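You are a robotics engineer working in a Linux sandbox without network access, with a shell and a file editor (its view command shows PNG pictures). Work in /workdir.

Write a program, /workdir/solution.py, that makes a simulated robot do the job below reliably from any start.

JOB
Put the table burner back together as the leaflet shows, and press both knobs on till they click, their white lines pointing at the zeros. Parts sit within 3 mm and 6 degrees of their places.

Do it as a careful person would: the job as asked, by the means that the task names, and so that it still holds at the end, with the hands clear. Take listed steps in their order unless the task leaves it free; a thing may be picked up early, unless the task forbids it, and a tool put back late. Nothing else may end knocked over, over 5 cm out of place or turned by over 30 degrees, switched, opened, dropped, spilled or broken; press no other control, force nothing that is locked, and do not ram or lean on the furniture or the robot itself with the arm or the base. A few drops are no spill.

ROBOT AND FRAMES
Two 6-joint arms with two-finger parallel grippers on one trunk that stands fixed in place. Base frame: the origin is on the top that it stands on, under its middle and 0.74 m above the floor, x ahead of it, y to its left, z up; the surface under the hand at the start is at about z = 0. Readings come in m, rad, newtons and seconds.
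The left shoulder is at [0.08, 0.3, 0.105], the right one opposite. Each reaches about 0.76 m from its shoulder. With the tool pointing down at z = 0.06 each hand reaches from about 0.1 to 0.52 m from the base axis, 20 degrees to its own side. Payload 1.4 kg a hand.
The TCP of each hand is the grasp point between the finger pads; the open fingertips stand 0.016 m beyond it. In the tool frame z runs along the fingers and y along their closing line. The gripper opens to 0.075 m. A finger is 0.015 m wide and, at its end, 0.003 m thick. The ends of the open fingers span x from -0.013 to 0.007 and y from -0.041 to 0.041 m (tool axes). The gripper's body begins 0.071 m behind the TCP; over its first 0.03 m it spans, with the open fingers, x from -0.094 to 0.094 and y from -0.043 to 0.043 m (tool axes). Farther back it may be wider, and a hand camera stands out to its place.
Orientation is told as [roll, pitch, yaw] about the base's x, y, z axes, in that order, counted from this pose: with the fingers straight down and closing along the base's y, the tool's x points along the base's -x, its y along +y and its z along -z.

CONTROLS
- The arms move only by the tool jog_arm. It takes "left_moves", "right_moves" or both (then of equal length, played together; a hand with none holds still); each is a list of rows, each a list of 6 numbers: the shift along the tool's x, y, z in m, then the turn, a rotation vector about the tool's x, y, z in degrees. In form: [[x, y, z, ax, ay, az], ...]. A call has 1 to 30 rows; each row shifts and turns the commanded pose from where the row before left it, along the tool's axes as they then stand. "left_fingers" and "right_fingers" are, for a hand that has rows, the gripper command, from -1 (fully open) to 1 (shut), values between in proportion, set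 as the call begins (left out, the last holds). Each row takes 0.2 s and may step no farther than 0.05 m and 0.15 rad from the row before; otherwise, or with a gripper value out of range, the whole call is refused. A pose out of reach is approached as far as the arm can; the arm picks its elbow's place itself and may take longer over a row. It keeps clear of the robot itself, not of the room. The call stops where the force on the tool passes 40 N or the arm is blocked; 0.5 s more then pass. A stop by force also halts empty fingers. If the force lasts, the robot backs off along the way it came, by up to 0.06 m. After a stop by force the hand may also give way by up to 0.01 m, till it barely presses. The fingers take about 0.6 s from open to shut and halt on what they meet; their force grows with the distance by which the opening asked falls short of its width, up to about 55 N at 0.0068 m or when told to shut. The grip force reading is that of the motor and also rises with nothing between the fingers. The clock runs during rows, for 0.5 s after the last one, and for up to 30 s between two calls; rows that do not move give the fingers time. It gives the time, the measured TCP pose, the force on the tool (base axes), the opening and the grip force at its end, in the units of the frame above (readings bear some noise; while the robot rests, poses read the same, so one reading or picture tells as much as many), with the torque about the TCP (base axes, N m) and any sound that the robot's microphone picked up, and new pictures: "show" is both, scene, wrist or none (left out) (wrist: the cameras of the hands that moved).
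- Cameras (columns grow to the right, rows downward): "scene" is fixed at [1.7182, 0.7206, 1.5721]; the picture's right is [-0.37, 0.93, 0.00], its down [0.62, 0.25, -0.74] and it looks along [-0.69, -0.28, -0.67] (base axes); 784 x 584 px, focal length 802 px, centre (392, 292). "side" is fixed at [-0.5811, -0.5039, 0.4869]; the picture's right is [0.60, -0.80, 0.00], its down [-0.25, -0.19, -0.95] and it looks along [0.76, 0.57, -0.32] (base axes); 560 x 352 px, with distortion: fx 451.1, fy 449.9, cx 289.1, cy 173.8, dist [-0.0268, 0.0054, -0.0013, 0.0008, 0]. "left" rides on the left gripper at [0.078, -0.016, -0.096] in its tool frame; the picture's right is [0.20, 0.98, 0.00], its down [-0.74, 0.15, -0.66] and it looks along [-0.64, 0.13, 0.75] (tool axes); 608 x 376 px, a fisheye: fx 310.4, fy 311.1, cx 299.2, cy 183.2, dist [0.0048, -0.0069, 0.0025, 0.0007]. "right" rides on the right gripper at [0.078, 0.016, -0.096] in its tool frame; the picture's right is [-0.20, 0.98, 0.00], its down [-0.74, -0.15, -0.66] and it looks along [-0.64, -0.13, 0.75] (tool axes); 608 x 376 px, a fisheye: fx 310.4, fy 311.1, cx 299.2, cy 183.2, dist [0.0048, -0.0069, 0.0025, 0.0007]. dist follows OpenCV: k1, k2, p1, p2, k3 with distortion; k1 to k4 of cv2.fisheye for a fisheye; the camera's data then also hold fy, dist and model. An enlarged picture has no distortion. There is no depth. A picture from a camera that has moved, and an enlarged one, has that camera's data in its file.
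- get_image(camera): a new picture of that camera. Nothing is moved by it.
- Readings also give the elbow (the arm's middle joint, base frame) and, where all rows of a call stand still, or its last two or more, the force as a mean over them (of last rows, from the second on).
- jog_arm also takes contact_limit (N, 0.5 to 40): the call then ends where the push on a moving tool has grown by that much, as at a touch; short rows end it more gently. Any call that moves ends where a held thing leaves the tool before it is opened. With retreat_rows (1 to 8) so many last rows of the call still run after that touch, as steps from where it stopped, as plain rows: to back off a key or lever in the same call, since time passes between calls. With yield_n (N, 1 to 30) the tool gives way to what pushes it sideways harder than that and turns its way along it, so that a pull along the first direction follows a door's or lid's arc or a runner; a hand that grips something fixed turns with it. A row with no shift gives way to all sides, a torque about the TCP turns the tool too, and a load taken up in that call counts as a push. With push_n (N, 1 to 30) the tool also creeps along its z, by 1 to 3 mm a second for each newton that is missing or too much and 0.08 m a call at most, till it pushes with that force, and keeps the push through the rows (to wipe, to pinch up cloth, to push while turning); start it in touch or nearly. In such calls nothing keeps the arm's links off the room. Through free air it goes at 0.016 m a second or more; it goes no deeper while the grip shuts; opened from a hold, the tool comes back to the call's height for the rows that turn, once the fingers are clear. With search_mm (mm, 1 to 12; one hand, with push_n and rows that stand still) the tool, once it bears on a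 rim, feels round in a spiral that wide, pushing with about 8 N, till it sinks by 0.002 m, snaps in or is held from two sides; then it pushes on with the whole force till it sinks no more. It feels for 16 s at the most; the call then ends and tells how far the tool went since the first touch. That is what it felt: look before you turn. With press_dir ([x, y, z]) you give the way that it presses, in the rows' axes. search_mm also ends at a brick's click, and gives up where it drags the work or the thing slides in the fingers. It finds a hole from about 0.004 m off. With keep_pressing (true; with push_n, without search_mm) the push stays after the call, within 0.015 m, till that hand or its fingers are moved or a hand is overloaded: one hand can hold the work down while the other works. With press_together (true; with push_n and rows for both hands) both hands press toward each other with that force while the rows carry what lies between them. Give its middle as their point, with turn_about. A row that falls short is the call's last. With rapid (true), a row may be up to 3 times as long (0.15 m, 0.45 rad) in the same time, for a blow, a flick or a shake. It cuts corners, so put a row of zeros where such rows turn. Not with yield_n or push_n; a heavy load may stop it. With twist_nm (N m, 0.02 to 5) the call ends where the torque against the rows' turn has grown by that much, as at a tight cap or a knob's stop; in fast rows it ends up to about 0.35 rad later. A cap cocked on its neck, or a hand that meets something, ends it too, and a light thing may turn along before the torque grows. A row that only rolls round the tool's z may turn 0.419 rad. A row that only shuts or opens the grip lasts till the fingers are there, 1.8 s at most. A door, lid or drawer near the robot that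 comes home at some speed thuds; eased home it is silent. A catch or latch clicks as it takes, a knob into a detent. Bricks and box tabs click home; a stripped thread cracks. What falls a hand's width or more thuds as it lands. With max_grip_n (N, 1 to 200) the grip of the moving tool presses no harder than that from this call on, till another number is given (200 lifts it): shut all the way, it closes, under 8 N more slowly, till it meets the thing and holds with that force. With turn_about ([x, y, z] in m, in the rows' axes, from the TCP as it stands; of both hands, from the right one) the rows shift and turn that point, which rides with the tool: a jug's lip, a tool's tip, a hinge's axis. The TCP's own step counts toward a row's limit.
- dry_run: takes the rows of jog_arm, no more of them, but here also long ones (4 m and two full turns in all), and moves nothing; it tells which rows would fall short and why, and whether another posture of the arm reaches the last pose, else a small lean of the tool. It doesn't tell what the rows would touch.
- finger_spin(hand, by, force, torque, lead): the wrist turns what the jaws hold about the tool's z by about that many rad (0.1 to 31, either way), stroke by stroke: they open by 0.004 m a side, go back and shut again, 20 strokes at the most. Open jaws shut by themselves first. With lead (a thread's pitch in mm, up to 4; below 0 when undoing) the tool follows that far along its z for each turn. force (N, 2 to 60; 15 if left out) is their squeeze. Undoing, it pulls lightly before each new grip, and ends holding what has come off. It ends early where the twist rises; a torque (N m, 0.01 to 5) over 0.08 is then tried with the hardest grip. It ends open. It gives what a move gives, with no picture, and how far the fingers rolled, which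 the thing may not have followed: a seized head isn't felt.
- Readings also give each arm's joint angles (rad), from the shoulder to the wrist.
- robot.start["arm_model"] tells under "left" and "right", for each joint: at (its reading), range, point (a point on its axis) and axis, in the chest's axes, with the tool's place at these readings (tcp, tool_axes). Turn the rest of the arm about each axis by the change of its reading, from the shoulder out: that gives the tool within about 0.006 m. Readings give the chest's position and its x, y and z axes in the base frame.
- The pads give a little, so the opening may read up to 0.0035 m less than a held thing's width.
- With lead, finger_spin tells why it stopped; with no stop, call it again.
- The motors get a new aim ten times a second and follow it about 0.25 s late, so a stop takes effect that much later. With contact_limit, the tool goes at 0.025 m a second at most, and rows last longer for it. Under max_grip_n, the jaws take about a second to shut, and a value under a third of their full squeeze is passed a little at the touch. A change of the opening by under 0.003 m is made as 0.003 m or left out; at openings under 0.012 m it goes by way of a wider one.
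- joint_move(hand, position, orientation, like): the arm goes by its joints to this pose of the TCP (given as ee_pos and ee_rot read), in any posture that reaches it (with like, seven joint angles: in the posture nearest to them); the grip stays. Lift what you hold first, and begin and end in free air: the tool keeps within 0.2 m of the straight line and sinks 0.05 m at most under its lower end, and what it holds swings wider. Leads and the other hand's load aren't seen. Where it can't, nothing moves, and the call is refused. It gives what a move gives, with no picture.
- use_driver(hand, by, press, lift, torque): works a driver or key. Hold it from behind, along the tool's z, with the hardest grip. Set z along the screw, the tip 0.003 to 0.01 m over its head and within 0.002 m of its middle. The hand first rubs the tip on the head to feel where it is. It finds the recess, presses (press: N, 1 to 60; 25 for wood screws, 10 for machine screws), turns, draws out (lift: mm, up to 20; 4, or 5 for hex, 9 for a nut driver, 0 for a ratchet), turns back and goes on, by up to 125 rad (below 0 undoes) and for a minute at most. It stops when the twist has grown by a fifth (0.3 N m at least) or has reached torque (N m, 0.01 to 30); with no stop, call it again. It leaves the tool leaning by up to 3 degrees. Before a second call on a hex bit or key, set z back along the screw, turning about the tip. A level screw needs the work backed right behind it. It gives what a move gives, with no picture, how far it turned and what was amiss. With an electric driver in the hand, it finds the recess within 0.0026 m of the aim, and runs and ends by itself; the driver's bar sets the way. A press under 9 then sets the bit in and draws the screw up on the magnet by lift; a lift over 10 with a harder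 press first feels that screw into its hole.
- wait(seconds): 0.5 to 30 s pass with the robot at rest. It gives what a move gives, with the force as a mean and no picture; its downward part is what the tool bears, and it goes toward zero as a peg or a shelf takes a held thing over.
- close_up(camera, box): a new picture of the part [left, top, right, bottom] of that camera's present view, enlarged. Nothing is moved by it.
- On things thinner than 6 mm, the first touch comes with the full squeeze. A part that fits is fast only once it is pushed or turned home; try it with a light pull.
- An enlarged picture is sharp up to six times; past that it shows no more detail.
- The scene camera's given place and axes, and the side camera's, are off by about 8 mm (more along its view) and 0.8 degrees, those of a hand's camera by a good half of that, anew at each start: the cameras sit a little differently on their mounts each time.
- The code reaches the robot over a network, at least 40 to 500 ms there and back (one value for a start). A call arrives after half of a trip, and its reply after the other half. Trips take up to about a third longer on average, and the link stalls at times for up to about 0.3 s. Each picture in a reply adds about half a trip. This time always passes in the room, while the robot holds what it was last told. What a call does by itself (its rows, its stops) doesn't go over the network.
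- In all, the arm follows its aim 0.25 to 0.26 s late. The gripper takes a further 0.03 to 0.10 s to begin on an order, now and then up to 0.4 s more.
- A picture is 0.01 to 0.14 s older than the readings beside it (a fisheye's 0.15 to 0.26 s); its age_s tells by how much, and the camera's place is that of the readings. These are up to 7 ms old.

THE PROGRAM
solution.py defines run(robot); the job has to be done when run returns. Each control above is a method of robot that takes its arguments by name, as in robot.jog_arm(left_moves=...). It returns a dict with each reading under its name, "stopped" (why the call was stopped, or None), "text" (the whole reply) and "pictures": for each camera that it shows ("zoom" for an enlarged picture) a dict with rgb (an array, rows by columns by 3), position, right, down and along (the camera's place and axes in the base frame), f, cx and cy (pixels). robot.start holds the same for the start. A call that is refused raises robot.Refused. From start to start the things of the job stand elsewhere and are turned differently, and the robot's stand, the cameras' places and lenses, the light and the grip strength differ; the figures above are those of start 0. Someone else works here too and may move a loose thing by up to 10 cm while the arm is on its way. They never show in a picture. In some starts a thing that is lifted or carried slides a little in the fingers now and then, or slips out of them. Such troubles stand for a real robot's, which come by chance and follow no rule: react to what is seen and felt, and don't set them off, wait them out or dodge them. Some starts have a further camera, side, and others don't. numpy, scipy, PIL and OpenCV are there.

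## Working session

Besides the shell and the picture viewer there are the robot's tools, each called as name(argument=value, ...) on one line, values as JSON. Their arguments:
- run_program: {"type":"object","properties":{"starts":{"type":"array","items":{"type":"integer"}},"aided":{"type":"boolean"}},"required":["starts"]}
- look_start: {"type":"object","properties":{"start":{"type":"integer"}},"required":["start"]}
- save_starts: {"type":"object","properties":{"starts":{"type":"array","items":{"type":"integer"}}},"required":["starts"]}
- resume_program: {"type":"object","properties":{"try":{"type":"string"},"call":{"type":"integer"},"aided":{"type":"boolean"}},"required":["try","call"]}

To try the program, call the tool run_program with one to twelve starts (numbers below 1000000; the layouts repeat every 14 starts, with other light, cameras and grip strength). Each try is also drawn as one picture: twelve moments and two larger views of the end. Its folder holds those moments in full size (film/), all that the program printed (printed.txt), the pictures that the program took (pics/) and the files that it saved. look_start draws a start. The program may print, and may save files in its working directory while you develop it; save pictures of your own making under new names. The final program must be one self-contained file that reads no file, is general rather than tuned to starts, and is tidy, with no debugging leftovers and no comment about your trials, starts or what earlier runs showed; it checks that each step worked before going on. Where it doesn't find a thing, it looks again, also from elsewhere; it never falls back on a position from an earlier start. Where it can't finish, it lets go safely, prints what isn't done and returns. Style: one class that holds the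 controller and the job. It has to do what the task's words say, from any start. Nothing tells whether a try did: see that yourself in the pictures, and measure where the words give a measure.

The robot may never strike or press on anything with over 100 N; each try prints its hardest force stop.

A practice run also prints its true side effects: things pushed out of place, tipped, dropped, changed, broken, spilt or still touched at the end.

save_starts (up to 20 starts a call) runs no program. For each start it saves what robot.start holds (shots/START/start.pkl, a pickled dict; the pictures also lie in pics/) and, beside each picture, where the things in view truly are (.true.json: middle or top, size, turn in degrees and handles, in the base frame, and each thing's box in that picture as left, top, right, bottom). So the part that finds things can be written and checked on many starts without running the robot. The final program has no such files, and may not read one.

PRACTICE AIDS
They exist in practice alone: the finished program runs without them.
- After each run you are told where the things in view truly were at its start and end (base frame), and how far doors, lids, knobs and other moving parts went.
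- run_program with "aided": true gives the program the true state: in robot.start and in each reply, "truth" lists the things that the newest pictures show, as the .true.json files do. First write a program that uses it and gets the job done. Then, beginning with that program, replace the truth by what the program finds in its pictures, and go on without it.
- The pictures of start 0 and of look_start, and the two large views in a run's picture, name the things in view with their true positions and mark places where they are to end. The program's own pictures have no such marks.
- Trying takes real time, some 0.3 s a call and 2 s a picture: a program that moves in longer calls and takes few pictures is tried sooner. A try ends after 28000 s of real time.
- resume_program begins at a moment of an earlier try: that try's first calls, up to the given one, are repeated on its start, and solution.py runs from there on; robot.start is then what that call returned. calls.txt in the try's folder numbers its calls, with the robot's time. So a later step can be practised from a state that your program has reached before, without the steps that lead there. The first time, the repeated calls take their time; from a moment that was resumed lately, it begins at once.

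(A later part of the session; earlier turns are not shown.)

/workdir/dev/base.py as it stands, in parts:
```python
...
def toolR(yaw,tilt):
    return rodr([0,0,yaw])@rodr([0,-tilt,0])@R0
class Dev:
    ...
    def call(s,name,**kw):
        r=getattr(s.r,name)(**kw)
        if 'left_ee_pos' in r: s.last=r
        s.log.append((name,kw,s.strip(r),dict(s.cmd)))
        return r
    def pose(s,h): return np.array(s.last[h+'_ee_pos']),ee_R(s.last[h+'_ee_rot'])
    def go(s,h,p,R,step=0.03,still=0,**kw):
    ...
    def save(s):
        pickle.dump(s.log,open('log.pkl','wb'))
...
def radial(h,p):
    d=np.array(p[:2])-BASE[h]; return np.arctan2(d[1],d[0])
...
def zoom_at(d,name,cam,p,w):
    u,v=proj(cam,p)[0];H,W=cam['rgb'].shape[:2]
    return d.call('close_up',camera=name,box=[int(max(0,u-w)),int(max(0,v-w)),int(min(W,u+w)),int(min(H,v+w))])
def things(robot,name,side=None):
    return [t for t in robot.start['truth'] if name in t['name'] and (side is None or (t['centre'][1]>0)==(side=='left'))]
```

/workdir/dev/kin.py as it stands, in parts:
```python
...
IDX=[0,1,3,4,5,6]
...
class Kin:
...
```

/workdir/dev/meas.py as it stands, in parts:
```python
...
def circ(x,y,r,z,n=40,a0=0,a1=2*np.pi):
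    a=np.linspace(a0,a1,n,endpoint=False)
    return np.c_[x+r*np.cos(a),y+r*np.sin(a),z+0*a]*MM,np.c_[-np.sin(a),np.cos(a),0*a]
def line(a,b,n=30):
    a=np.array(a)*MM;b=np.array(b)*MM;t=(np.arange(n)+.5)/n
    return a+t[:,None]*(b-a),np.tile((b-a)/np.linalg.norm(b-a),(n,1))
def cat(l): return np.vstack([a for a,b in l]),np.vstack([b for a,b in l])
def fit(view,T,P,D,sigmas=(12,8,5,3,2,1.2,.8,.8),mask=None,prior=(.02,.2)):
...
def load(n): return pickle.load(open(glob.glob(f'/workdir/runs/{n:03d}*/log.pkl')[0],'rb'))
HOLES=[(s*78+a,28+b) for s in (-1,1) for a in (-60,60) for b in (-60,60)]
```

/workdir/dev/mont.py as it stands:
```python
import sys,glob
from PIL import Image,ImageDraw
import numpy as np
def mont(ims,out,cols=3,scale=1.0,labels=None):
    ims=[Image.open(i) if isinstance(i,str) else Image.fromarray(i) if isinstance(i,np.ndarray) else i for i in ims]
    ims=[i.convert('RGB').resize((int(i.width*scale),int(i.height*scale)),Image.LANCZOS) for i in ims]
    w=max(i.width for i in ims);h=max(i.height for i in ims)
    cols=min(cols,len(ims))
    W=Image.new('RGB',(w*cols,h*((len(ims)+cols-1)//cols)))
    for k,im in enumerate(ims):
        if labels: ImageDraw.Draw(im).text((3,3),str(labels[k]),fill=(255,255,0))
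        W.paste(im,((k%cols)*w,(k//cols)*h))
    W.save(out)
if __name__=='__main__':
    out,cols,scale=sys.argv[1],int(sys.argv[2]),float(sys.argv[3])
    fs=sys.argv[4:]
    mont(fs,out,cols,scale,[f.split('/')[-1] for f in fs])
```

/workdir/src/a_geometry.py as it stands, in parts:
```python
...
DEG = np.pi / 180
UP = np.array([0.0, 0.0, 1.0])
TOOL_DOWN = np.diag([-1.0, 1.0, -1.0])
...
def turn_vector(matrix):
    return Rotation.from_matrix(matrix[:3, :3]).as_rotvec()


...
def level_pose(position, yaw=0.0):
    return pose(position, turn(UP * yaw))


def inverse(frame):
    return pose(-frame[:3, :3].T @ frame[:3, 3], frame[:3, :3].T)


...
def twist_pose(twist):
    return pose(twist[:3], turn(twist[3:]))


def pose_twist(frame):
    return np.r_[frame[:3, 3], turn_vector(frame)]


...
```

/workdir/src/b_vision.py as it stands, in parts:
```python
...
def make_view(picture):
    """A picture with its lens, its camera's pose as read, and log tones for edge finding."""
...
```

run_program(starts=[2,7], aided=true)

```text
start 2: the program ran to its end; ended at 77 s after 43 calls; force stops 0; side effects: none; picture: runs/006_start2/film.png
truly, at the start (base frame, m): table burner middle [0.303, 0.062, 0.033], turned 159.0 degrees; drip ring middle [0.27, 0.451, 0.011], turned -88.0 degrees; large burner body middle [0.467, 0.333, 0.022], turned -88.0 degrees; large flame crown middle [0.39, -0.225, 0.012], turned -91.0 degrees; large burner cap middle [0.299, 0.326, 0.011], turned -88.0 degrees; pan support middle [0.427, 0.453, 0.031], turned -88.0 degrees; drip ring middle [0.281, -0.351, 0.011], turned -91.0 degrees; small burner body middle [0.475, -0.227, 0.022], turned -91.0 degrees; small flame crown middle [0.382, 0.329, 0.012],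 turned -88.0 degrees; small burner cap middle [0.307, -0.224, 0.011], turned -91.0 degrees; pan support middle [0.438, -0.348, 0.031], turned -91.0 degrees; gas knob middle [0.231, 0.346, 0.016], turned -53.0 degrees; gas knob middle [0.253, -0.252, 0.016], turned 90.0 degrees; right burner tray middle [0.364, -0.3, 0.007], turned -91.0 degrees; left burner tray middle [0.354, 0.403, 0.007], turned -88.0 degrees; burner leaflet middle [0.649, 0.092, 0.133], turned -90.0 degrees
truly, at the end (base frame, m): table burner middle [0.303, 0.062, 0.033], turned 159.0 degrees; drip ring middle [0.27, 0.451, 0.011], turned -88.0 degrees; large burner body middle [0.467, 0.333, 0.022], turned -88.0 degrees; large flame crown middle [0.39, -0.225, 0.012], turned -91.0 degrees; large burner cap middle [0.299, 0.326, 0.011], turned -88.0 degrees; pan support middle [0.427, 0.453, 0.031], turned -88.0 degrees; drip ring middle [0.281, -0.351, 0.011], turned -91.0 degrees; small burner body middle [0.475, -0.227, 0.022], turned -91.0 degrees; small flame crown middle [0.382, 0.329, 0.012], turned -88.0 degrees; small burner cap middle [0.307, -0.224, 0.011], turned -91.0 degrees; pan support middle [0.438, -0.348, 0.031], turned -91.0 degrees; gas knob middle [0.231, 0.346, 0.016], turned -53.0 degrees; gas knob middle [0.253, -0.252, 0.016], turned 90.0 degrees; right burner tray middle [0.364, -0.3, 0.007], turned -91.0 degrees; left burner tray middle [0.354, 0.403, 0.007], turned -88.0 degrees; burner leaflet middle [0.649, 0.092, 0.133], turned -90.0 degrees
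75 0.2 
18 right t 34.7 cmd [ 0.2355 -0.3959  0.165 ] err [ 0.8 -0.   0.4] [-0.2  0.1 -0.2] F [2.8, -1.3, 1.8] op 0.075 0.1 
19 right t 37.1 cmd [ 0.2355 -0.2041  0.165 ] err [-1.1  0.4 -1.5] [-0.2 -0.1 -0.2] F [-1.9, -1.2, -1.7] op 0.075 0.0 
20 right t 39.6 cmd [0.3312 0.0101 0.1188] err [ 0.1  0.6 -1. ] [0.5 0.1 0.3] F [-2.1, -1.6, -0.3] op 0.075 0.1 
21 right t 41.2 cmd [0.2515 0.0558 0.1132] err [ 0.4 -2.   0.3] [-0.1  0.3  0.1] F [-0.2, 2.9, 0.9] op 0.075 0.0 
22 right t 42.7 cmd [ 0.2473 -0.0107  0.1404] err [ 0.3 -2.6  0.7] [ 0.1 -0.1 -0.2] F [1.4, 1.2, 0.6] op 0.075 0.0 
23 right t 44.5 cmd [0.1582 0.0725 0.1043] err [ 0.5 -1.6  1.2] [ 0.3 -0.5 -0.3] F [-0.4, -1.4, -0.1] op 0.075 0.0 
24 right t 46.5 cmd [0.327  0.0172 0.1292] err [-1.3  1.5  1.4] [ 0.3 -0.3 -0.2] F [-2.8, -2.8, -2.1] op 0.075 0.0 
25 right t 48.1 cmd [0.2798 0.0512 0.1164] err [-1.2 -0.6 -0.4] [ 0.1  0.1 -0.3] F [0.5, 2.0, 0.4] op 0.075 0.1 
26 right t 49.6 cmd [0.3385 0.0054 0.1392] err [-0.8 -0.6 -0.2] [ 0.1 -0.2 -0.1] F [-0.6, -2.3, -0.6] op 0.075 0.1 
27 right t 50.8 cmd [0.3262 0.0406 0.1473] err [ 0.1 -0.7  0.3] [-0.   0.  -0.1] F [1.6, 2.4, 1.1] op 0.075 0.1 
28 right t 52.2 cmd [ 0.2928 -0.0117  0.1543] err [ 0.3  0.4 -1.5] [ 0.1 -0.   0. ] F [1.4, 1.4, 1.2] op 0.075 0.0 
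29 right t 53.4 cmd [ 0.2644 -0.047   0.1341] err [-0.3  0.3 -0.6] [-0.  -0.1  0. ] F [1.4, 2.0, 0.2] op 0.075 0.0 
30 right t 54.8 cmd [0.2251 0.0202 0.0963] err [-0.5  1.3  0.8] [ 0.2 -0.2 -0.1] F [0.5, 0.7, 1.2] op 0.075 0.0 
31 right t 56.7 cmd [0.2613 0.0534 0.1236] err [-0.5  0.1 -0.4] [ 0.2 -0.1 -0. ] F [-1.9, -1.3, 0.0] op 0.075 0.0 
32 right t 58.1 cmd [ 0.2805 -0.0109  0.1286] err [ 1.3 -0.6 -1.6] [ 0.1 -0.1 -0.2] F [1.7, 1.5, 0.4] op 0.075 0.0 
33 right t 59.5 cmd [0.2814 0.0592 0.1062] err [0.1 1.2 1.5] [ 0.2 -0.2 -0.2] F [1.5, 0.2, 0.2] op 0.075 0.0 
34 right t 63.3 cmd [ 0.28 -0.3   0.15] err [-0.7  0.1 -0.8] [0.4 0.1 0.3] F [-2.0, 0.7, -0.8] op 0.075 0.0 
35 left t 66.7 cmd [0.3  0.13 0.15] err [-1.7  1.  -1.8] [ 0.3 -0.1  0.3] F [0.7, 0.2, 1.0] op 0.075 0.0 
36 right t 69.3 cmd [ 0.3  -0.1   0.11] err [-1.2  2.7 -0.2] [0.6 0.3 0.3] F [-1.9, -0.6, -0.6] op 0.075 0.1 
38 right t 71.2 cmd [ 0.3  -0.1   0.11] err [-1.3  2.3 -0.7] [0.4 0.  0.1] F [0.2, 1.0, -0.3] op 0.0 44.5 
40 right t 75.1 cmd [ 0.3  -0.1   0.11] err [-0.1  0.3 -0.7] [-0.1  0.3 -0.5] F [0.5, 0.8, 0.3] op 0.0 44.2 
42 right t 77.0 cmd [ 0.3  -0.1   0.11] err [ 0.3  0.2 -0.3] [ 0.2  0.1 -0.1] F [0.8, -1.9, 0.7] op 0.0747 0.0

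start 7: the program ran to its end; ended at 93 s after 43 calls; force stops 0; side effects: none; picture: runs/006_start7/film.png
truly, at the start (base frame, m): table burner middle [0.295, -0.06, 0.033], turned -140.0 degrees; drip ring middle [0.265, 0.409, 0.011], turned -102.0 degrees; large burner body middle [0.426, 0.245, 0.022], turned -102.0 degrees; large flame crown middle [0.4, -0.32, 0.012], turned -90.0 degrees; large burner cap middle [0.262, 0.28, 0.011], turned -102.0 degrees; pan support middle [0.417, 0.371, 0.031], turned -102.0 degrees; drip ring middle [0.293, -0.447, 0.011], turned -90.0 degrees; small burner body middle [0.485, -0.32, 0.022], turned -90.0 degrees; small flame crown middle [0.343, 0.262, 0.012], turned -102.0 degrees; small burner cap middle [0.317, -0.32, 0.011], turned -90.0 degrees; pan support middle [0.45, -0.442, 0.031], turned -90.0 degrees; gas knob middle [0.201, 0.316, 0.016], turned -67.0 degrees; gas knob middle [0.171, -0.373, 0.012], turned 41.0 degrees; left burner tray middle [0.334, 0.341, 0.007], turned -102.0 degrees; right burner tray middle [0.375, -0.395, 0.007], turned -90.0 degrees; burner leaflet middle [0.645, -0.05, 0.133], turned -90.0 degrees
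truly, at the end (base frame, m): table burner middle [0.295, -0.06, 0.033], turned -140.0 degrees; drip ring middle [0.265, 0.409, 0.011], turned -102.0 degrees; large burner body middle [0.426, 0.245, 0.022], turned -102.0 degrees; large flame crown middle [0.4, -0.32, 0.012], turned -90.0 degrees; large burner cap middle [0.262, 0.28, 0.011], turned -102.0 degrees; pan support middle [0.417, 0.371, 0.031], turned -102.0 degrees; drip ring middle [0.293, -0.447, 0.011], turned -90.0 degrees; small burner body middle [0.485, -0.32, 0.022], turned -90.0 degrees; small flame crown middle [0.343, 0.262, 0.012], turned -102.0 degrees; small burner cap middle [0.317, -0.32, 0.011], turned -90.0 degrees; pan support middle [0.45, -0.442, 0.031], turned -90.0 degrees; gas knob middle [0.201, 0.316, 0.016], turned -67.0 degrees; gas knob middle [0.171, -0.373, 0.012], turned 41.0 degrees; left burner tray middle [0.334, 0.341, 0.007], turned -102.0 degrees; right burner tray middle [0.375, -0.395, 0.007], turned -90.0 degrees; burner leaflet middle [0.645, -0.05, 0.133], turned -90.0 degrees
0.6 -0.8 -0.7] [-0.1  0.2 -0.2] F [0.0, 0.5, -1.1] op 0.0751 0.1 
19 right t 42.8 cmd [ 0.2355 -0.2041  0.165 ] err [0.7 0.9 0.1] [-0.   0.1 -0.2] F [-1.8, -1.3, -1.7] op 0.0751 0.0 
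20 right t 45.6 cmd [0.3315 0.0009 0.133 ] err [ 5.4  4.1 -0.8] [ 1.4 -1.   0.1] F [-3.6, -2.9, -1.7] op 0.0751 0.0 
21 right t 47.4 cmd [ 0.2938 -0.0677  0.1404] err [-1.  -1.  -0.3] [-0.4  0.6 -0.2] F [1.9, 0.6, 1.3] op 0.0751 0.1 
22 right t 49.8 cmd [ 0.1466 -0.1237  0.1043] err [-0.3 -1.1 -0.3] [ 0.2  0.  -0. ] F [1.9, 1.4, 0.4] op 0.0751 0.0 
23 right t 51.8 cmd [ 0.2066 -0.0797  0.1581] err [-0.1 -0.5 -0.4] [ 0.1 -0.4 -0.3] F [-0.9, -2.4, -1.1] op 0.0751 0.0 
24 right t 53.9 cmd [ 0.2911 -0.032   0.1292] err [-1.4 -0.5 -0.3] [ 0.   0.4 -0. ] F [-1.3, -0.8, -1.3] op 0.0751 0.0 
25 right t 56.0 cmd [ 0.2111 -0.0794  0.1164] err [ 0.7 -0.5 -0.4] [-0.2  0.  -0.5] F [0.9, 1.0, -0.4] op 0.0751 0.1 
26 right t 57.8 cmd [ 0.2592 -0.0416  0.1473] err [ 0.1  0.5 -0.7] [ 0.1 -0.1  0.1] F [-1.4, -1.5, -1.5] op 0.0751 0.1 
27 right t 59.4 cmd [ 0.2626 -0.0365  0.1186] err [-1.2  0.2 -0.3] [0.1 0.2 0.1] F [-2.3, -2.5, -0.6] op 0.0751 0.0 
28 right t 61.5 cmd [ 0.2036 -0.1182  0.1062] err [-1.7  0.9 -1. ] [-0.1  0.2 -0. ] F [-0.4, 1.5, 0.3] op 0.0751 0.1 
29 right t 63.5 cmd [ 0.2987 -0.1258  0.1341] err [-0.1  0.4 -0.8] [0.1 0.  0.2] F [-1.5, -1.3, -0.4] op 0.0751 0.1 
30 right t 65.5 cmd [ 0.2028 -0.1418  0.0963] err [ 0.1 -0.7 -0.5] [-0.   0.3 -0.2] F [1.1, -0.4, 0.4] op 0.0751 0.0 
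31 right t 67.7 cmd [ 0.2354 -0.1222  0.1236] err [-0.1 -0.  -0.3] [ 0.1 -0.1 -0.5] F [-0.8, -1.6, -0.1] op 0.0751 0.1 
32 right t 69.5 cmd [ 0.3026 -0.1439  0.1286] err [-0.3 -1.3  0.4] [-0.2  0.1 -0.3] F [-2.3, -1.0, -2.0] op 0.0751 0.0 
33 right t 72.0 cmd [ 0.2985 -0.1521  0.1325] err [-0.2 -0.7 -0.1] [-0.3 -0.1 -0. ] F [-0.4, -0.3, -0.5] op 0.0751 0.2 
34 right t 76.4 cmd [ 0.28 -0.3   0.15] err [ 0.2  0.  -0.1] [0.1 0.  0. ] F [-1.6, 0.4, -1.8] op 0.0751 0.0 
35 left t 80.0 cmd [0.3  0.13 0.15] err [ 0.3  1.  -0.9] [0.1 0.2 0.2] F [-0.7, -0.1, -0.2] op 0.0751 0.1 
36 right t 82.8 cmd [ 0.3  -0.1   0.11] err [0.2 0.2 0.2] [ 0.4  0.2 -0.1] F [-0.6, 0.5, 0.3] op 0.0751 0.0 
38 right t 85.4 cmd [ 0.3  -0.1   0.11] err [ 0.  -0.6 -0.6] [ 0.3  0.2 -0. ] F [-1.1, -0.9, -0.6] op 0.0 35.9 
40 right t 90.0 cmd [ 0.3  -0.1   0.11] err [ 0.  -0.2 -0.4] [ 0.   0.1 -0.3] F [1.0, 0.3, 0.0] op 0.0 35.5 
42 right t 92.6 cmd [ 0.3  -0.1   0.11] err [0.5 0.4 0.3] [ 0.   0.1 -0.4] F [-0.6, -0.8, -0.1] op 0.0748 0.0
```

```bash
cd /workdir/dev && cat > m3.py <<'EOF'
from meas import *
from mont import mont
from kin import Kin,IDX
Z=50
M=cat([circ(x,y,4.8,Z,16) for x,y in HOLES]+[line((-160,s*105,Z),(160,s*105,Z),60) for s in(-1,1)]+[line((s*160,-105,Z),(s*160,105,Z),40) for s in(-1,1)]+[circ(78,28,12.5,55,24),circ(-78,28,16,55,24)])
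out={}
for run in ('006_start2','006_start7'):
  L=pickle.load(open(f'../runs/{run}/log.pkl','rb'))
  b=L[0][2]['truth'][0];B=level_pose(b['centre'][:2]+[0],b['yaw']*DEG)
  for h,idx in (('left',range(3,17)),('right',range(20,34))):
    D=[];print(run,h)
    E=None
    for i in idx:
        v=make_view(L[i][2]['pictures'][h]);r=L[i][2]
        tool=pose(r[h+'_ee_pos'],Rotation.from_euler('xyz',r[h+'_ee_rot']).as_matrix()@TOOL_DOWN)
        T0=inverse(v.read)@B
        mask=cv2.dilate(cv2.morphologyEx((v.rgb.max(2)<90).astype(np.uint8),cv2.MORPH_OPEN,np.ones((25,25))),np.ones((15,15)))
        rng=np.random.default_rng(0)
        best=max((fit(v,twist_pose(rng.normal(size=6)*([.005]*3+[.04]*3))@T0,*M,mask=mask) for k in range(20)),key=lambda r:r[1])
        T=best[0];cam=B@inverse(T);tt=cam@inverse(v.read)@tool
        q=np.array(r[h+'_joint angles'])[IDX]
        print(i,round(best[1],2),round(best[2],2),'q',np.round(q[[0,5]],1),'dtcp',np.round((tt-tool)[:3,3]*1000,1),'drot',np.round(turn_vector(cam[:3,:3]@v.read[:3,:3].T)/DEG,1))
        if best[1]>.6: D.append((q,v.read,cam,i))
    out[run,h]=(L[0][2],D)
  if run.endswith('2'): mont([e[2]['pictures']['zoom']['rgb'][::-1,::-1] for e in L if e[0]=='close_up'],'../pics/m7.png',2,.8)
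pickle.dump(out,open('fits6.pkl','wb'))
EOF
time python3 m3.py
```

```text
006_start2 left
3 0.8 0.29 q [ 0.7 -1.3] dtcp [ -6.2 -10.9  -4.3] drot [-1.4 -2.5 -1.2]
4 0.83 0.23 q [ 0.9 -0.8] dtcp [ -6.7 -12.7  -7.6] drot [-2.  -1.7 -1.2]
5 0.78 0.29 q [ 0.7 -0.7] dtcp [ -3.5 -12.9  -3.1] drot [-1.3 -2.4 -1.3]
6 0.77 0.3 q [ 0.8 -0.3] dtcp [ -3.9 -12.2  -5.5] drot [-1.5 -1.9 -1.7]
7 0.79 0.31 q [ 0.7 -0.1] dtcp [ -2.3 -14.4  -1.8] drot [-1.3 -2.1 -1.7]
8 0.79 0.3 q [0.9 0. ] dtcp [ -3.6 -13.6  -2.5] drot [-1.6 -1.7 -1.2]
9 0.8 0.23 q [0.7 0. ] dtcp [ -0.6 -11.5  -6.6] drot [-1.6 -2.  -1.3]
10 0.79 0.26 q [ 0.6 -0. ] dtcp [  1.1 -11.7  -3.4] drot [-1.3 -2.  -1.2]
11 0.75 0.27 q [0.8 0. ] dtcp [ -2.8 -12.3  -7.5] drot [-1.6 -2.  -1.2]
12 0.8 0.26 q [0.6 0. ] dtcp [  1.3 -11.5  -3. ] drot [-1.3 -2.1 -1.3]
13 0.78 0.31 q [0.7 0.1] dtcp [ -0.1 -11.6  -5. ] drot [-1.6 -1.9 -1.3]
14 0.82 0.24 q [0.9 0.3] dtcp [ -3.2 -13.1  -8.1] drot [-1.9 -1.4 -1.2]
15 0.8 0.25 q [0.8 0.6] dtcp [  0.3 -11.9  -3.8] drot [-1.6 -1.7 -1.5]
16 0.78 0.28 q [1.  1.4] dtcp [-0.8 -9.6 -6.5] drot [-1.9 -1.1 -1.3]
006_start2 right
20 0.76 0.26 q [0.8 1.2] dtcp [ 5.9 -4.3 -7.8] drot [-2.3  1.   0.2]
21 0.72 0.35 q [1.1 1.2] dtcp [ 8.  -4.1 -8.5] drot [-2.7  0.4  0.5]
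22 0.67 0.46 q [1. 1.] dtcp [  7.3  -0.7 -10.2] drot [-2.7 -0.1 -0.1]
23 0.68 0.4 q [1.3 0.8] dtcp [  9.   -0.7 -10.3] drot [-3.  -0.5  0.1]
24 0.84 0.25 q [0.9 0.3] dtcp [ 3.3 -2.4 -8.1] drot [-2.5  0.5  0.1]
25 0.74 0.31 q [1. 0.] dtcp [ 3.7 -1.  -9.7] drot [-2.8  0.3  0.1]
26 0.78 0.3 q [0.8 0. ] dtcp [ 2.4 -1.3 -7.8] drot [-2.5  0.7  0.2]
27 0.81 0.23 q [0.9 0. ] dtcp [ 1.8 -0.5 -9.2] drot [-2.7  0.5  0.2]
28 0.74 0.33 q [0.9 0. ] dtcp [ 1.6 -0.  -8.5] drot [-2.6  0.5  0.3]
29 0.75 0.31 q [0.9 0. ] dtcp [ 2.5 -0.6 -8.1] drot [-2.5  0.5  0.2]
30 0.71 0.36 q [1.1 0. ] dtcp [ 4.3 -1.2 -8.7] drot [-2.7  0.1  0.1]
31 0.76 0.29 q [ 1.1 -0.5] dtcp [ 0.9 -2.9 -7.9] drot [-2.7 -0.   0.3]
32 0.77 0.26 q [ 1.  -0.8] dtcp [-0.  -3.3 -7.3] drot [-2.5  0.3  0.2]
33 0.78 0.27 q [ 1. -1.] dtcp [ 0.6 -4.7 -8.2] drot [-2.6  0.1 -0.1]
006_start7 left
3 0.72 0.32 q [ 0.9 -1.2] dtcp [ 5.8  9.4 -1.4] drot [3.5 0.1 0.6]
4 0.7 0.36 q [ 0.7 -1.2] dtcp [ 3.6 10.  -1. ] drot [3.4 0.8 0.8]
5 0.78 0.27 q [ 1.  -0.7] dtcp [ 4.9  9.6 -2.3] drot [ 3.6 -0.3  0.2]
6 0.8 0.28 q [ 1.1 -0.3] dtcp [7.2 7.6 0.7] drot [ 3.5 -0.9  0.3]
7 0.79 0.27 q [ 0.9 -0.3] dtcp [ 4.9 11.1 -0.4] drot [ 3.7 -0.1  0.7]
8 0.8 0.28 q [ 1.1 -0.1] dtcp [ 5.2 10.  -3.3] drot [ 3.8 -0.7  0.4]
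9 0.76 0.29 q [ 1. -0.] dtcp [ 3.1 11.4 -2.8] drot [ 3.7 -0.2  0.7]
10 0.79 0.21 q [ 1. -0.] dtcp [4.1 9.1 1.6] drot [ 3.6 -0.3  0.2]
11 0.74 0.33 q [1.2 0. ] dtcp [ 7.6 10.6 -1.4] drot [ 3.9 -1.1  0.5]
12 0.77 0.3 q [ 0.9 -0. ] dtcp [ 2.9  9.8 -1.3] drot [3.7 0.1 0.8]
13 0.77 0.27 q [1.1 0. ] dtcp [ 4.5 10.  -0.9] drot [ 3.7 -0.6  0.6]
14 0.76 0.32 q [1.1 0.5] dtcp [ 4.3 10.9 -0.7] drot [ 4.1 -0.6  0.5]
15 0.78 0.3 q [1.  0.5] dtcp [3.3 9.7 1. ] drot [ 4.  -0.4  0.6]
16 0.79 0.3 q [1.  0.6] dtcp [2.3 9.9 0.3] drot [ 4.3 -0.1  0.7]
006_start7 right
20 0.81 0.27 q [0.8 1. ] dtcp [  1.8 -12.2  -5.5] drot [-1.9  2.7  1.2]
21 0.82 0.25 q [0.8 1. ] dtcp [  0.6 -13.4  -7.6] drot [-2.6  3.1  1.3]
22 0.71 0.31 q [1.2 1. ] dtcp [  6.3 -17.6  -9.5] drot [-3.8  2.   1.4]
23 0.77 0.35 q [0.9 0.4] dtcp [  4.3 -14.2  -5.3] drot [-3.   2.4  1.4]
24 0.84 0.23 q [0.9 0.3] dtcp [  2.8 -14.2  -7.7] drot [-3.   2.7  1.8]
25 0.83 0.22 q [1. 0.] dtcp [  7.  -16.1 -10.5] drot [-3.7  2.1  1.5]
26 0.84 0.2 q [ 0.9 -0. ] dtcp [  4.9 -14.1  -8.7] drot [-3.4  2.3  1.7]
27 0.85 0.17 q [0.9 0. ] dtcp [  6.6 -15.2  -5.2] drot [-2.9  2.3  1.7]
28 0.81 0.22 q [0.9 0. ] dtcp [  5.2 -14.8  -7.1] drot [-3.2  2.4  1.6]
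29 0.82 0.24 q [ 0.6 -0. ] dtcp [  1.6 -11.7  -7.2] drot [-2.2  3.   1.6]
30 0.75 0.31 q [0.8 0. ] dtcp [  5.3 -14.6  -9.3] drot [-3.   2.4  1.5]
31 0.81 0.21 q [ 0.8 -0.5] dtcp [  6.9 -13.5  -5.7] drot [-2.9  2.5  1.3]
32 0.74 0.25 q [ 0.6 -0.8] dtcp [ 4.8 -9.4 -5.3] drot [-2.1  2.6  1.3]
33 0.78 0.27 q [ 0.5 -1.6] dtcp [ 5.5 -4.3 -5.9] drot [-1.6  2.3  1.5]
real	0m36.472s
user	0m36.286s
sys	0m0.223s
```

View /workdir/pics/m7.png

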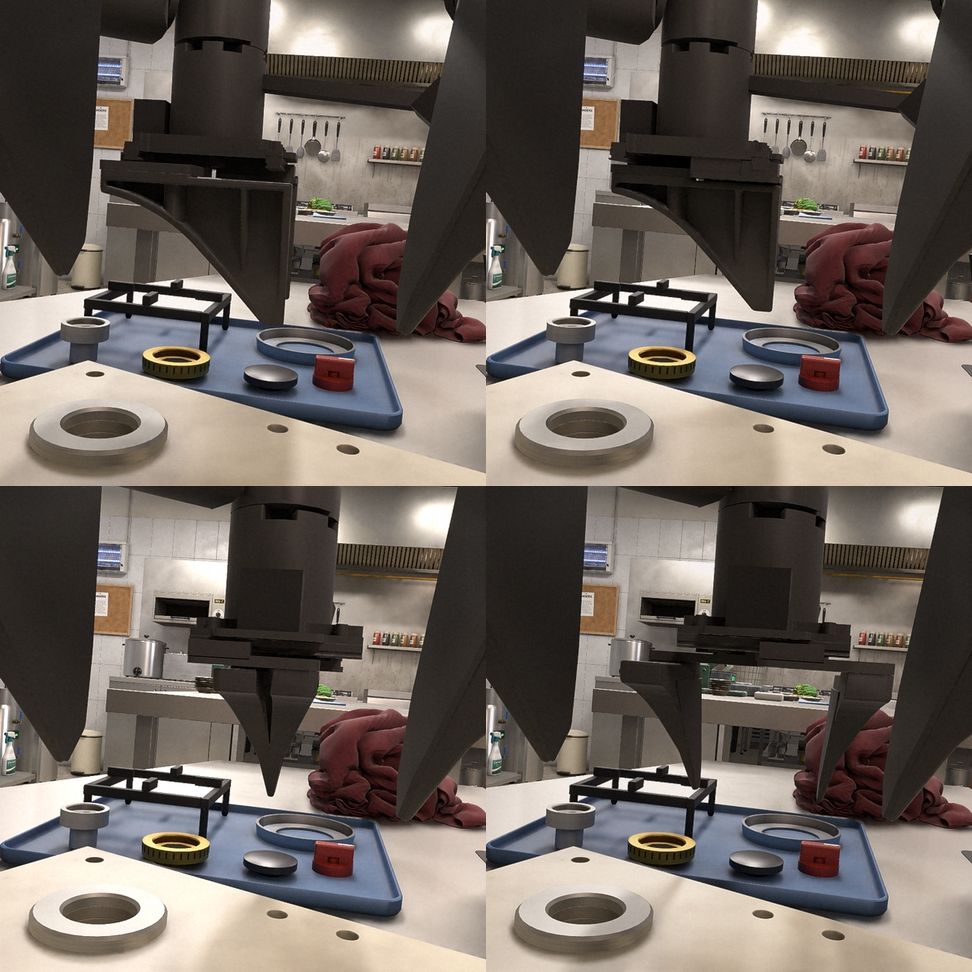

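```bash
cd /workdir/dev && cat > m4.py <<'EOF'
from meas import *
from kin import Kin,IDX
np.set_printoptions(linewidth=200,suppress=True)
F=pickle.load(open('fits6.pkl','rb'))
for (run,h),(st,D) in F.items():
    L=pickle.load(open(f'../runs/{run}/log.pkl','rb'))
    k=Kin(st,h);k.R=Rotation.from_matrix(k.R).as_matrix()
    def fk(q): p,R=k.fk(q); return pose(p,R)
    def tau(q):
        p,R,P,A=k.fk(q,True)
        ms=[(1,1.2,(P[1]+P[2])/2),(2,1.0,(P[2]+P[3])/2),(3,.5,P[4]),(4,.4,P[5]),(5,.7,p+R@[-.03,0,-.1])]
        return np.array([sum(m*9.8*np.cross(c-P[j],-UP)@A[j] for i,m,c in ms if i>=j) for j in range(6)])
    X=[(q,inverse(fk(q))@read,cam,tau(q),np.sign(q-np.array(L[i-1][2][h+'_joint angles'])[IDX])) for q,read,cam,i in D]
    print(run,h)
    for name,(sb,ss,sl) in dict(offs=(1e-3,1e-6,1e-6),base=(10,1e-6,1e-6),sag=(1,.01,1e-6),lash=(1,1e-6,.005),all=(1,.01,.005)).items():
        def res(x):
            o=[]
            for q,m,cam,t,sg in X:
                pred=twist_pose(x[12:18])@fk(q+x[:6]+x[18:24]*t+x[24:30]*sg)@m@twist_pose(x[6:12])
                o.append(pose_twist(inverse(cam@inverse(m))@pred@inverse(m))/([.0005]*3+[.003]*3))
            return np.r_[np.concatenate(o),x[:6]/.05,x[6:9]/.004,x[9:12]/.007,x[12:18]/[.002,.002,.0002,.0002,.0002,.005]/sb,x[18:24]/ss,x[24:]/sl]
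        r=least_squares(res,np.zeros(30),x_scale='jac');e=r.fun[:-30].reshape(-1,6)*([.5]*3+[.003/DEG]*3)
        print(' ',name,'rms',np.sqrt((e**2).mean(0)).round(2),'off',np.round(r.x[:6]/DEG,1),'mount',np.round(r.x[6:12]*([1000]*3+[1/DEG]*3),1))
        if name=='all': print('     base',np.round(r.x[12:18]*([1000]*3+[1/DEG]*3),1),'sag',np.round(r.x[18:24]/DEG,2),'lash',np.round(r.x[24:]/DEG,2),'tau',X[5][3].round(1))
EOF
time python3 m4.py
```

```text
006_start2 left
  offs rms [0.87 1.37 1.84 0.27 0.24 0.2 ] off [ 1.3 -0.9  0.9 -2.  -0.2  0.1] mount [-3.7 -4.   5.8 -0.3  0.2  0.3]
  base rms [0.45 0.57 0.4  0.11 0.1  0.15] off [ 0.6  0.3 -0.  -2.9 -0.4 -1. ] mount [-3.2 -1.8  6.2  0.2 -0.1  0. ]
  sag rms [0.54 0.69 0.51 0.1  0.13 0.17] off [ 1.1 -0.3  0.7 -2.8 -0.  -0.9] mount [-3.2 -1.8  6.3  0.2 -0.1  0.1]
  lash rms [0.36 0.57 0.52 0.11 0.1  0.16] off [ 1.1  0.3 -0.  -2.8  0.  -0.9] mount [-3.1 -1.5  6.2  0.1 -0.1  0.1]
  all rms [0.35 0.6  0.49 0.11 0.09 0.16] off [ 1.1 -0.1  0.6 -2.8  0.  -0.8] mount [-3.1 -1.8  6.5  0.1 -0.1  0. ]
     base [-6.7  0.3 -0.   0.  -0.   0.7] sag [-0.    0.03 -0.1   0.25  0.28  0.  ] lash [-0.07 -0.04 -0.09 -0.03 -0.09 -0.07] tau [ 0.   4.9  5.9  0.7 -0.   0. ]
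006_start2 right
  offs rms [0.44 1.   1.42 0.13 0.16 0.18] off [-0.4  1.3 -0.6  1.3  1.1 -0.7] mount [ 4.   0.   3.6  0.3  0.  -0.1]
  base rms [0.45 0.73 0.7  0.09 0.15 0.16] off [-0.4  0.3  0.2  1.8  0.8 -0.7] mount [ 3.6 -1.9  4.3  0.1  0.1 -0.1]
  sag rms [0.45 0.76 0.81 0.09 0.18 0.18] off [-0.6  1.   0.3  1.6  1.1 -0.7] mount [ 3.6 -1.9  4.3  0.1  0.1 -0.1]
  lash rms [0.41 0.72 0.84 0.08 0.15 0.17] off [-0.7  0.3  0.6  1.4  1.1 -0.7] mount [ 3.6 -1.6  4.1  0.1  0.1 -0.1]
  all rms [0.38 0.72 0.78 0.06 0.16 0.17] off [-0.6  1.2  0.   1.4  1.1 -0.7] mount [ 3.6 -1.5  4.   0.1  0.1 -0. ]
     base [ 1.4  3.2 -0.  -0.  -0.   0.2] sag [-0.   -0.07  0.03  0.08  0.03  0.  ] lash [-0.04 -0.05 -0.07  0.01 -0.09 -0.12] tau [ 0.   8.8  5.9  0.8 -0.  -0. ]
006_start7 left
  offs rms [0.39 0.77 1.12 0.15 0.12 0.27] off [-0.2  1.4  0.1  1.4  1.9 -0.2] mount [ 1.4  6.6 -5.3  0.   0.3  0.2]
  base rms [0.31 0.5  0.65 0.11 0.13 0.23] off [-0.3  0.7  0.9  1.6  1.6 -0.1] mount [ 1.2  4.7 -5.1 -0.2  0.3  0.2]
  sag rms [0.3  0.58 0.81 0.1  0.12 0.26] off [-0.3  1.6  0.1  1.8  2.  -0.1] mount [ 1.5  4.2 -4.9 -0.2  0.2  0.2]
  lash rms [0.31 0.51 0.83 0.1  0.09 0.2 ] off [-0.4  0.7  0.4  1.9  1.9 -0. ] mount [ 1.2  3.6 -4.6 -0.1  0.4  0.3]
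  all rms [0.3  0.52 0.8  0.09 0.09 0.21] off [-0.3  1.5  0.1  2.   2.  -0. ] mount [ 1.6  3.3 -4.3 -0.2  0.3  0.2]
     base [ 1.3 -2.3  0.   0.  -0.  -0.2] sag [-0.   -0.05 -0.04  0.23 -0.11  0.  ] lash [ 0.01 -0.01  0.   -0.04 -0.1  -0.15] tau [ 0.   6.3  5.9  0.8  0.  -0. ]
006_start7 right
  offs rms [1.41 2.29 2.15 0.28 0.29 0.16] off [-1.2  1.2  0.9  0.8  0.1 -2.7] mount [-5.1  4.3 -1.1  1.   0.2  0.2]
  base rms [0.49 0.67 0.49 0.12 0.14 0.14] off [-0.6 -0.1  1.9  1.7 -0.5 -1.5] mount [-3.1  0.3 -1.1  0.5 -0.1 -0. ]
  sag rms [0.53 0.7  0.61 0.11 0.12 0.15] off [-0.9 -0.  -0.3  2.1 -0.2 -1.6] mount [-3.1 -1.2  0.3  0.5 -0.1 -0. ]
  lash rms [0.42 0.35 0.64 0.12 0.14 0.17] off [-0.9 -0.1  1.7  1.8 -0.2 -1.6] mount [-3.2  0.1 -1.4  0.5 -0.1 -0. ]
  all rms [0.43 0.34 0.61 0.1  0.12 0.17] off [-0.9  0.1 -0.3  2.  -0.2 -1.6] mount [-3.2 -1.  -0.3  0.5 -0.1 -0. ]
     base [ 8.4 -0.6  0.  -0.  -0.   0.9] sag [ 0.   -0.    0.26  0.27  0.07 -0.  ] lash [-0.13 -0.05 -0.03 -0.02 -0.01 -0.04] tau [ 0.   4.2  5.9  0.7 -0.   0. ]
real	0m16.516s
user	0m16.301s
sys	0m0.212s
```

```bash
cd /workdir/dev
cat base.py > ../solution.py && cat >> ../solution.py <<'EOF'
def run(robot):
    import io,contextlib
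    d=Dev(robot)
    try:
      with contextlib.redirect_stdout(open('out.txt','w')):
        for h in ('left','right'):
            sg=1 if h=='left' else -1
            p=[.27,.10,.085] if sg>0 else [.27,.01,.085]
            R=toolR(radial(h,p),0)
            d.go(h,np.r_[p[:2],.12],R)
            for f in (-1,-.35,.3,.75,1):
                d.go(h,p,R,fingers=f,still=3)
                d.call('close_up',camera=h,box=[170,40,430,300])
            d.go(h,np.r_[p[:2],.12],R,fingers=-1)
            for name,w,z in (('body',75,.07),('crown',80,.05),('cap',80,.05),('knob',55,.055),('ring',130,.05),('support',150,.10)):
                t=things(robot,name,h)[0];c=np.array(t['centre']);a=radial(h,c)
                for tilt,back in ((3,.025),(25,.06)):
                    if name=='knob' and tilt: back=.0;a+=.7*sg
                    p=np.r_[c[:2]-back*np.array([np.cos(a),np.sin(a)]),z+(.02 if tilt and name!='support' else 0)]
                    R=toolR(a,np.radians(tilt))
                    if tilt==3: d.go(h,np.r_[p[:2],.11],R)
                    r=d.go(h,p,R,show='wrist')
                    zoom_at(d,h,r['pictures'][h],c,w)
                d.go(h,np.r_[p[:2],.11],R)
        d.go('right',[.2,-.5,.14],toolR(-1,0))
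        r=d.go('left',[.33,-.11,.13],toolR(-1.3,np.radians(45)),show='wrist')
        for name,w in (('body',40),('crown',45),('knob',45),('ring',55),('support',70)):
            zoom_at(d,'left',r['pictures']['left'],things(robot,name,'right')[0]['centre'],w)
    finally:
        d.save()
EOF
```

```text
(no output)
```

run_program(starts=[2], aided=true)

```text
start 2: the program ran to its end; ended at 96 s after 103 calls; force stops 0; side effects: none; picture: runs/007_start2/film.png
truly, at the start (base frame, m): table burner middle [0.303, 0.062, 0.033], turned 159.0 degrees; drip ring middle [0.27, 0.451, 0.011], turned -88.0 degrees; large burner body middle [0.467, 0.333, 0.022], turned -88.0 degrees; large flame crown middle [0.39, -0.225, 0.012], turned -91.0 degrees; large burner cap middle [0.299, 0.326, 0.011], turned -88.0 degrees; pan support middle [0.427, 0.453, 0.031], turned -88.0 degrees; drip ring middle [0.281, -0.351, 0.011], turned -91.0 degrees; small burner body middle [0.475, -0.227, 0.022], turned -91.0 degrees; small flame crown middle [0.382, 0.329, 0.012], turned -88.0 degrees; small burner cap middle [0.307, -0.224, 0.011], turned -91.0 degrees; pan support middle [0.438, -0.348, 0.031], turned -91.0 degrees; gas knob middle [0.231, 0.346, 0.016], turned -53.0 degrees; gas knob middle [0.253, -0.252, 0.016], turned 90.0 degrees; right burner tray middle [0.364, -0.3, 0.007], turned -91.0 degrees; left burner tray middle [0.354, 0.403, 0.007], turned -88.0 degrees; burner leaflet middle [0.649, 0.092, 0.133], turned -90.0 degrees
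truly, at the end (base frame, m): table burner middle [0.303, 0.062, 0.033], turned 159.0 degrees; drip ring middle [0.27, 0.451, 0.011], turned -88.0 degrees; large burner body middle [0.467, 0.333, 0.022], turned -88.0 degrees; large flame crown middle [0.39, -0.225, 0.012], turned -91.0 degrees; large burner cap middle [0.299, 0.326, 0.011], turned -88.0 degrees; pan support middle [0.427, 0.453, 0.031], turned -88.0 degrees; drip ring middle [0.281, -0.351, 0.011], turned -91.0 degrees; small burner body middle [0.475, -0.227, 0.022], turned -91.0 degrees; small flame crown middle [0.382, 0.329, 0.012], turned -88.0 degrees; small burner cap middle [0.307, -0.224, 0.011], turned -91.0 degrees; pan support middle [0.438, -0.348, 0.031], turned -91.0 degrees; gas knob middle [0.231, 0.346, 0.016], turned -53.0 degrees; gas knob middle [0.253, -0.252, 0.016], turned 90.0 degrees; red staff t-shirt middle [0.188, -0.587, 0.044], its own corners (two of the hem, then the upper outer ends) [[0.179, -0.493, 0.005], [0.207, -0.597, 0.002], [0.058, -0.506, 0.012], [0.247, -0.517, 0.001]], the middle of its top edge [0.155, -0.698, 0.005], 12% lying open; right burner tray middle [0.364, -0.3, 0.007], turned -91.0 degrees; burner leaflet middle [0.649, 0.092, 0.133], turned -90.0 degrees
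```

```bash
cd /workdir/dev && grep -B0 -A1 SHORT ../runs/007*/out.txt; python3 - <<'EOF'
import pickle,glob
from mont import mont
L=pickle.load(open(glob.glob('../runs/007*/log.pkl')[0],'rb'))
Z=[(i,e[2]['pictures']['zoom']['rgb']) for i,e in enumerate(L) if e[0]=='close_up']
print([i for i,_ in Z])
S=[Z[0],Z[3],Z[15],Z[-1],Z[-2],Z[-3]]
mont([z for _,z in S],'../pics/m4.png',3,1,[i for i,_ in S])
EOF
```

```text
SHORT ["left hand out of reach, approached as far as the arm can: row 3 (row 3: the arm would meet the robot's body; short by 0.008 m and 0.087 rad)"]
28 left t 25.5 cmd [0.2394 0.3195 0.07  ] err [ 9.   1.5 -0.8] [-0.4  4.9  0. ] F [1.3, 0.4, 0.0] op 0.075 0.1 
--
SHORT ["right hand out of reach, approached as far as the arm can: row 3 (row 3: the arm would meet the robot's body; short by 0.012 m and 0.122 rad)"]
88 right t 82.8 cmd [ 0.2225 -0.3375  0.07  ] err [12.2 -0.8  0.5] [1.4 8.3 0.1] F [0.9, -0.4, 0.0] op 0.0747 0.0 
SHORT ["right hand out of reach, approached as far as the arm can: row 1 (row 1: the arm would meet the robot's body; short by 0.013 m and 0.052 rad)"]
90 right t 83.7 cmd [ 0.2225 -0.3375  0.11  ] err [ 10.3  -1.5 -32.4] [1.3 6.6 0.1] F [1.6, 0.0, 0.9] op 0.0747 0.0 
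[3, 5, 7, 9, 11, 15, 17, 21, 23, 27, 29, 33, 35, 39, 41, 45, 47, 51, 53, 55, 57, 59, 63, 65, 69, 71, 75, 77, 81, 83, 87, 89, 93, 95, 99, 100, 101, 102, 103]
```

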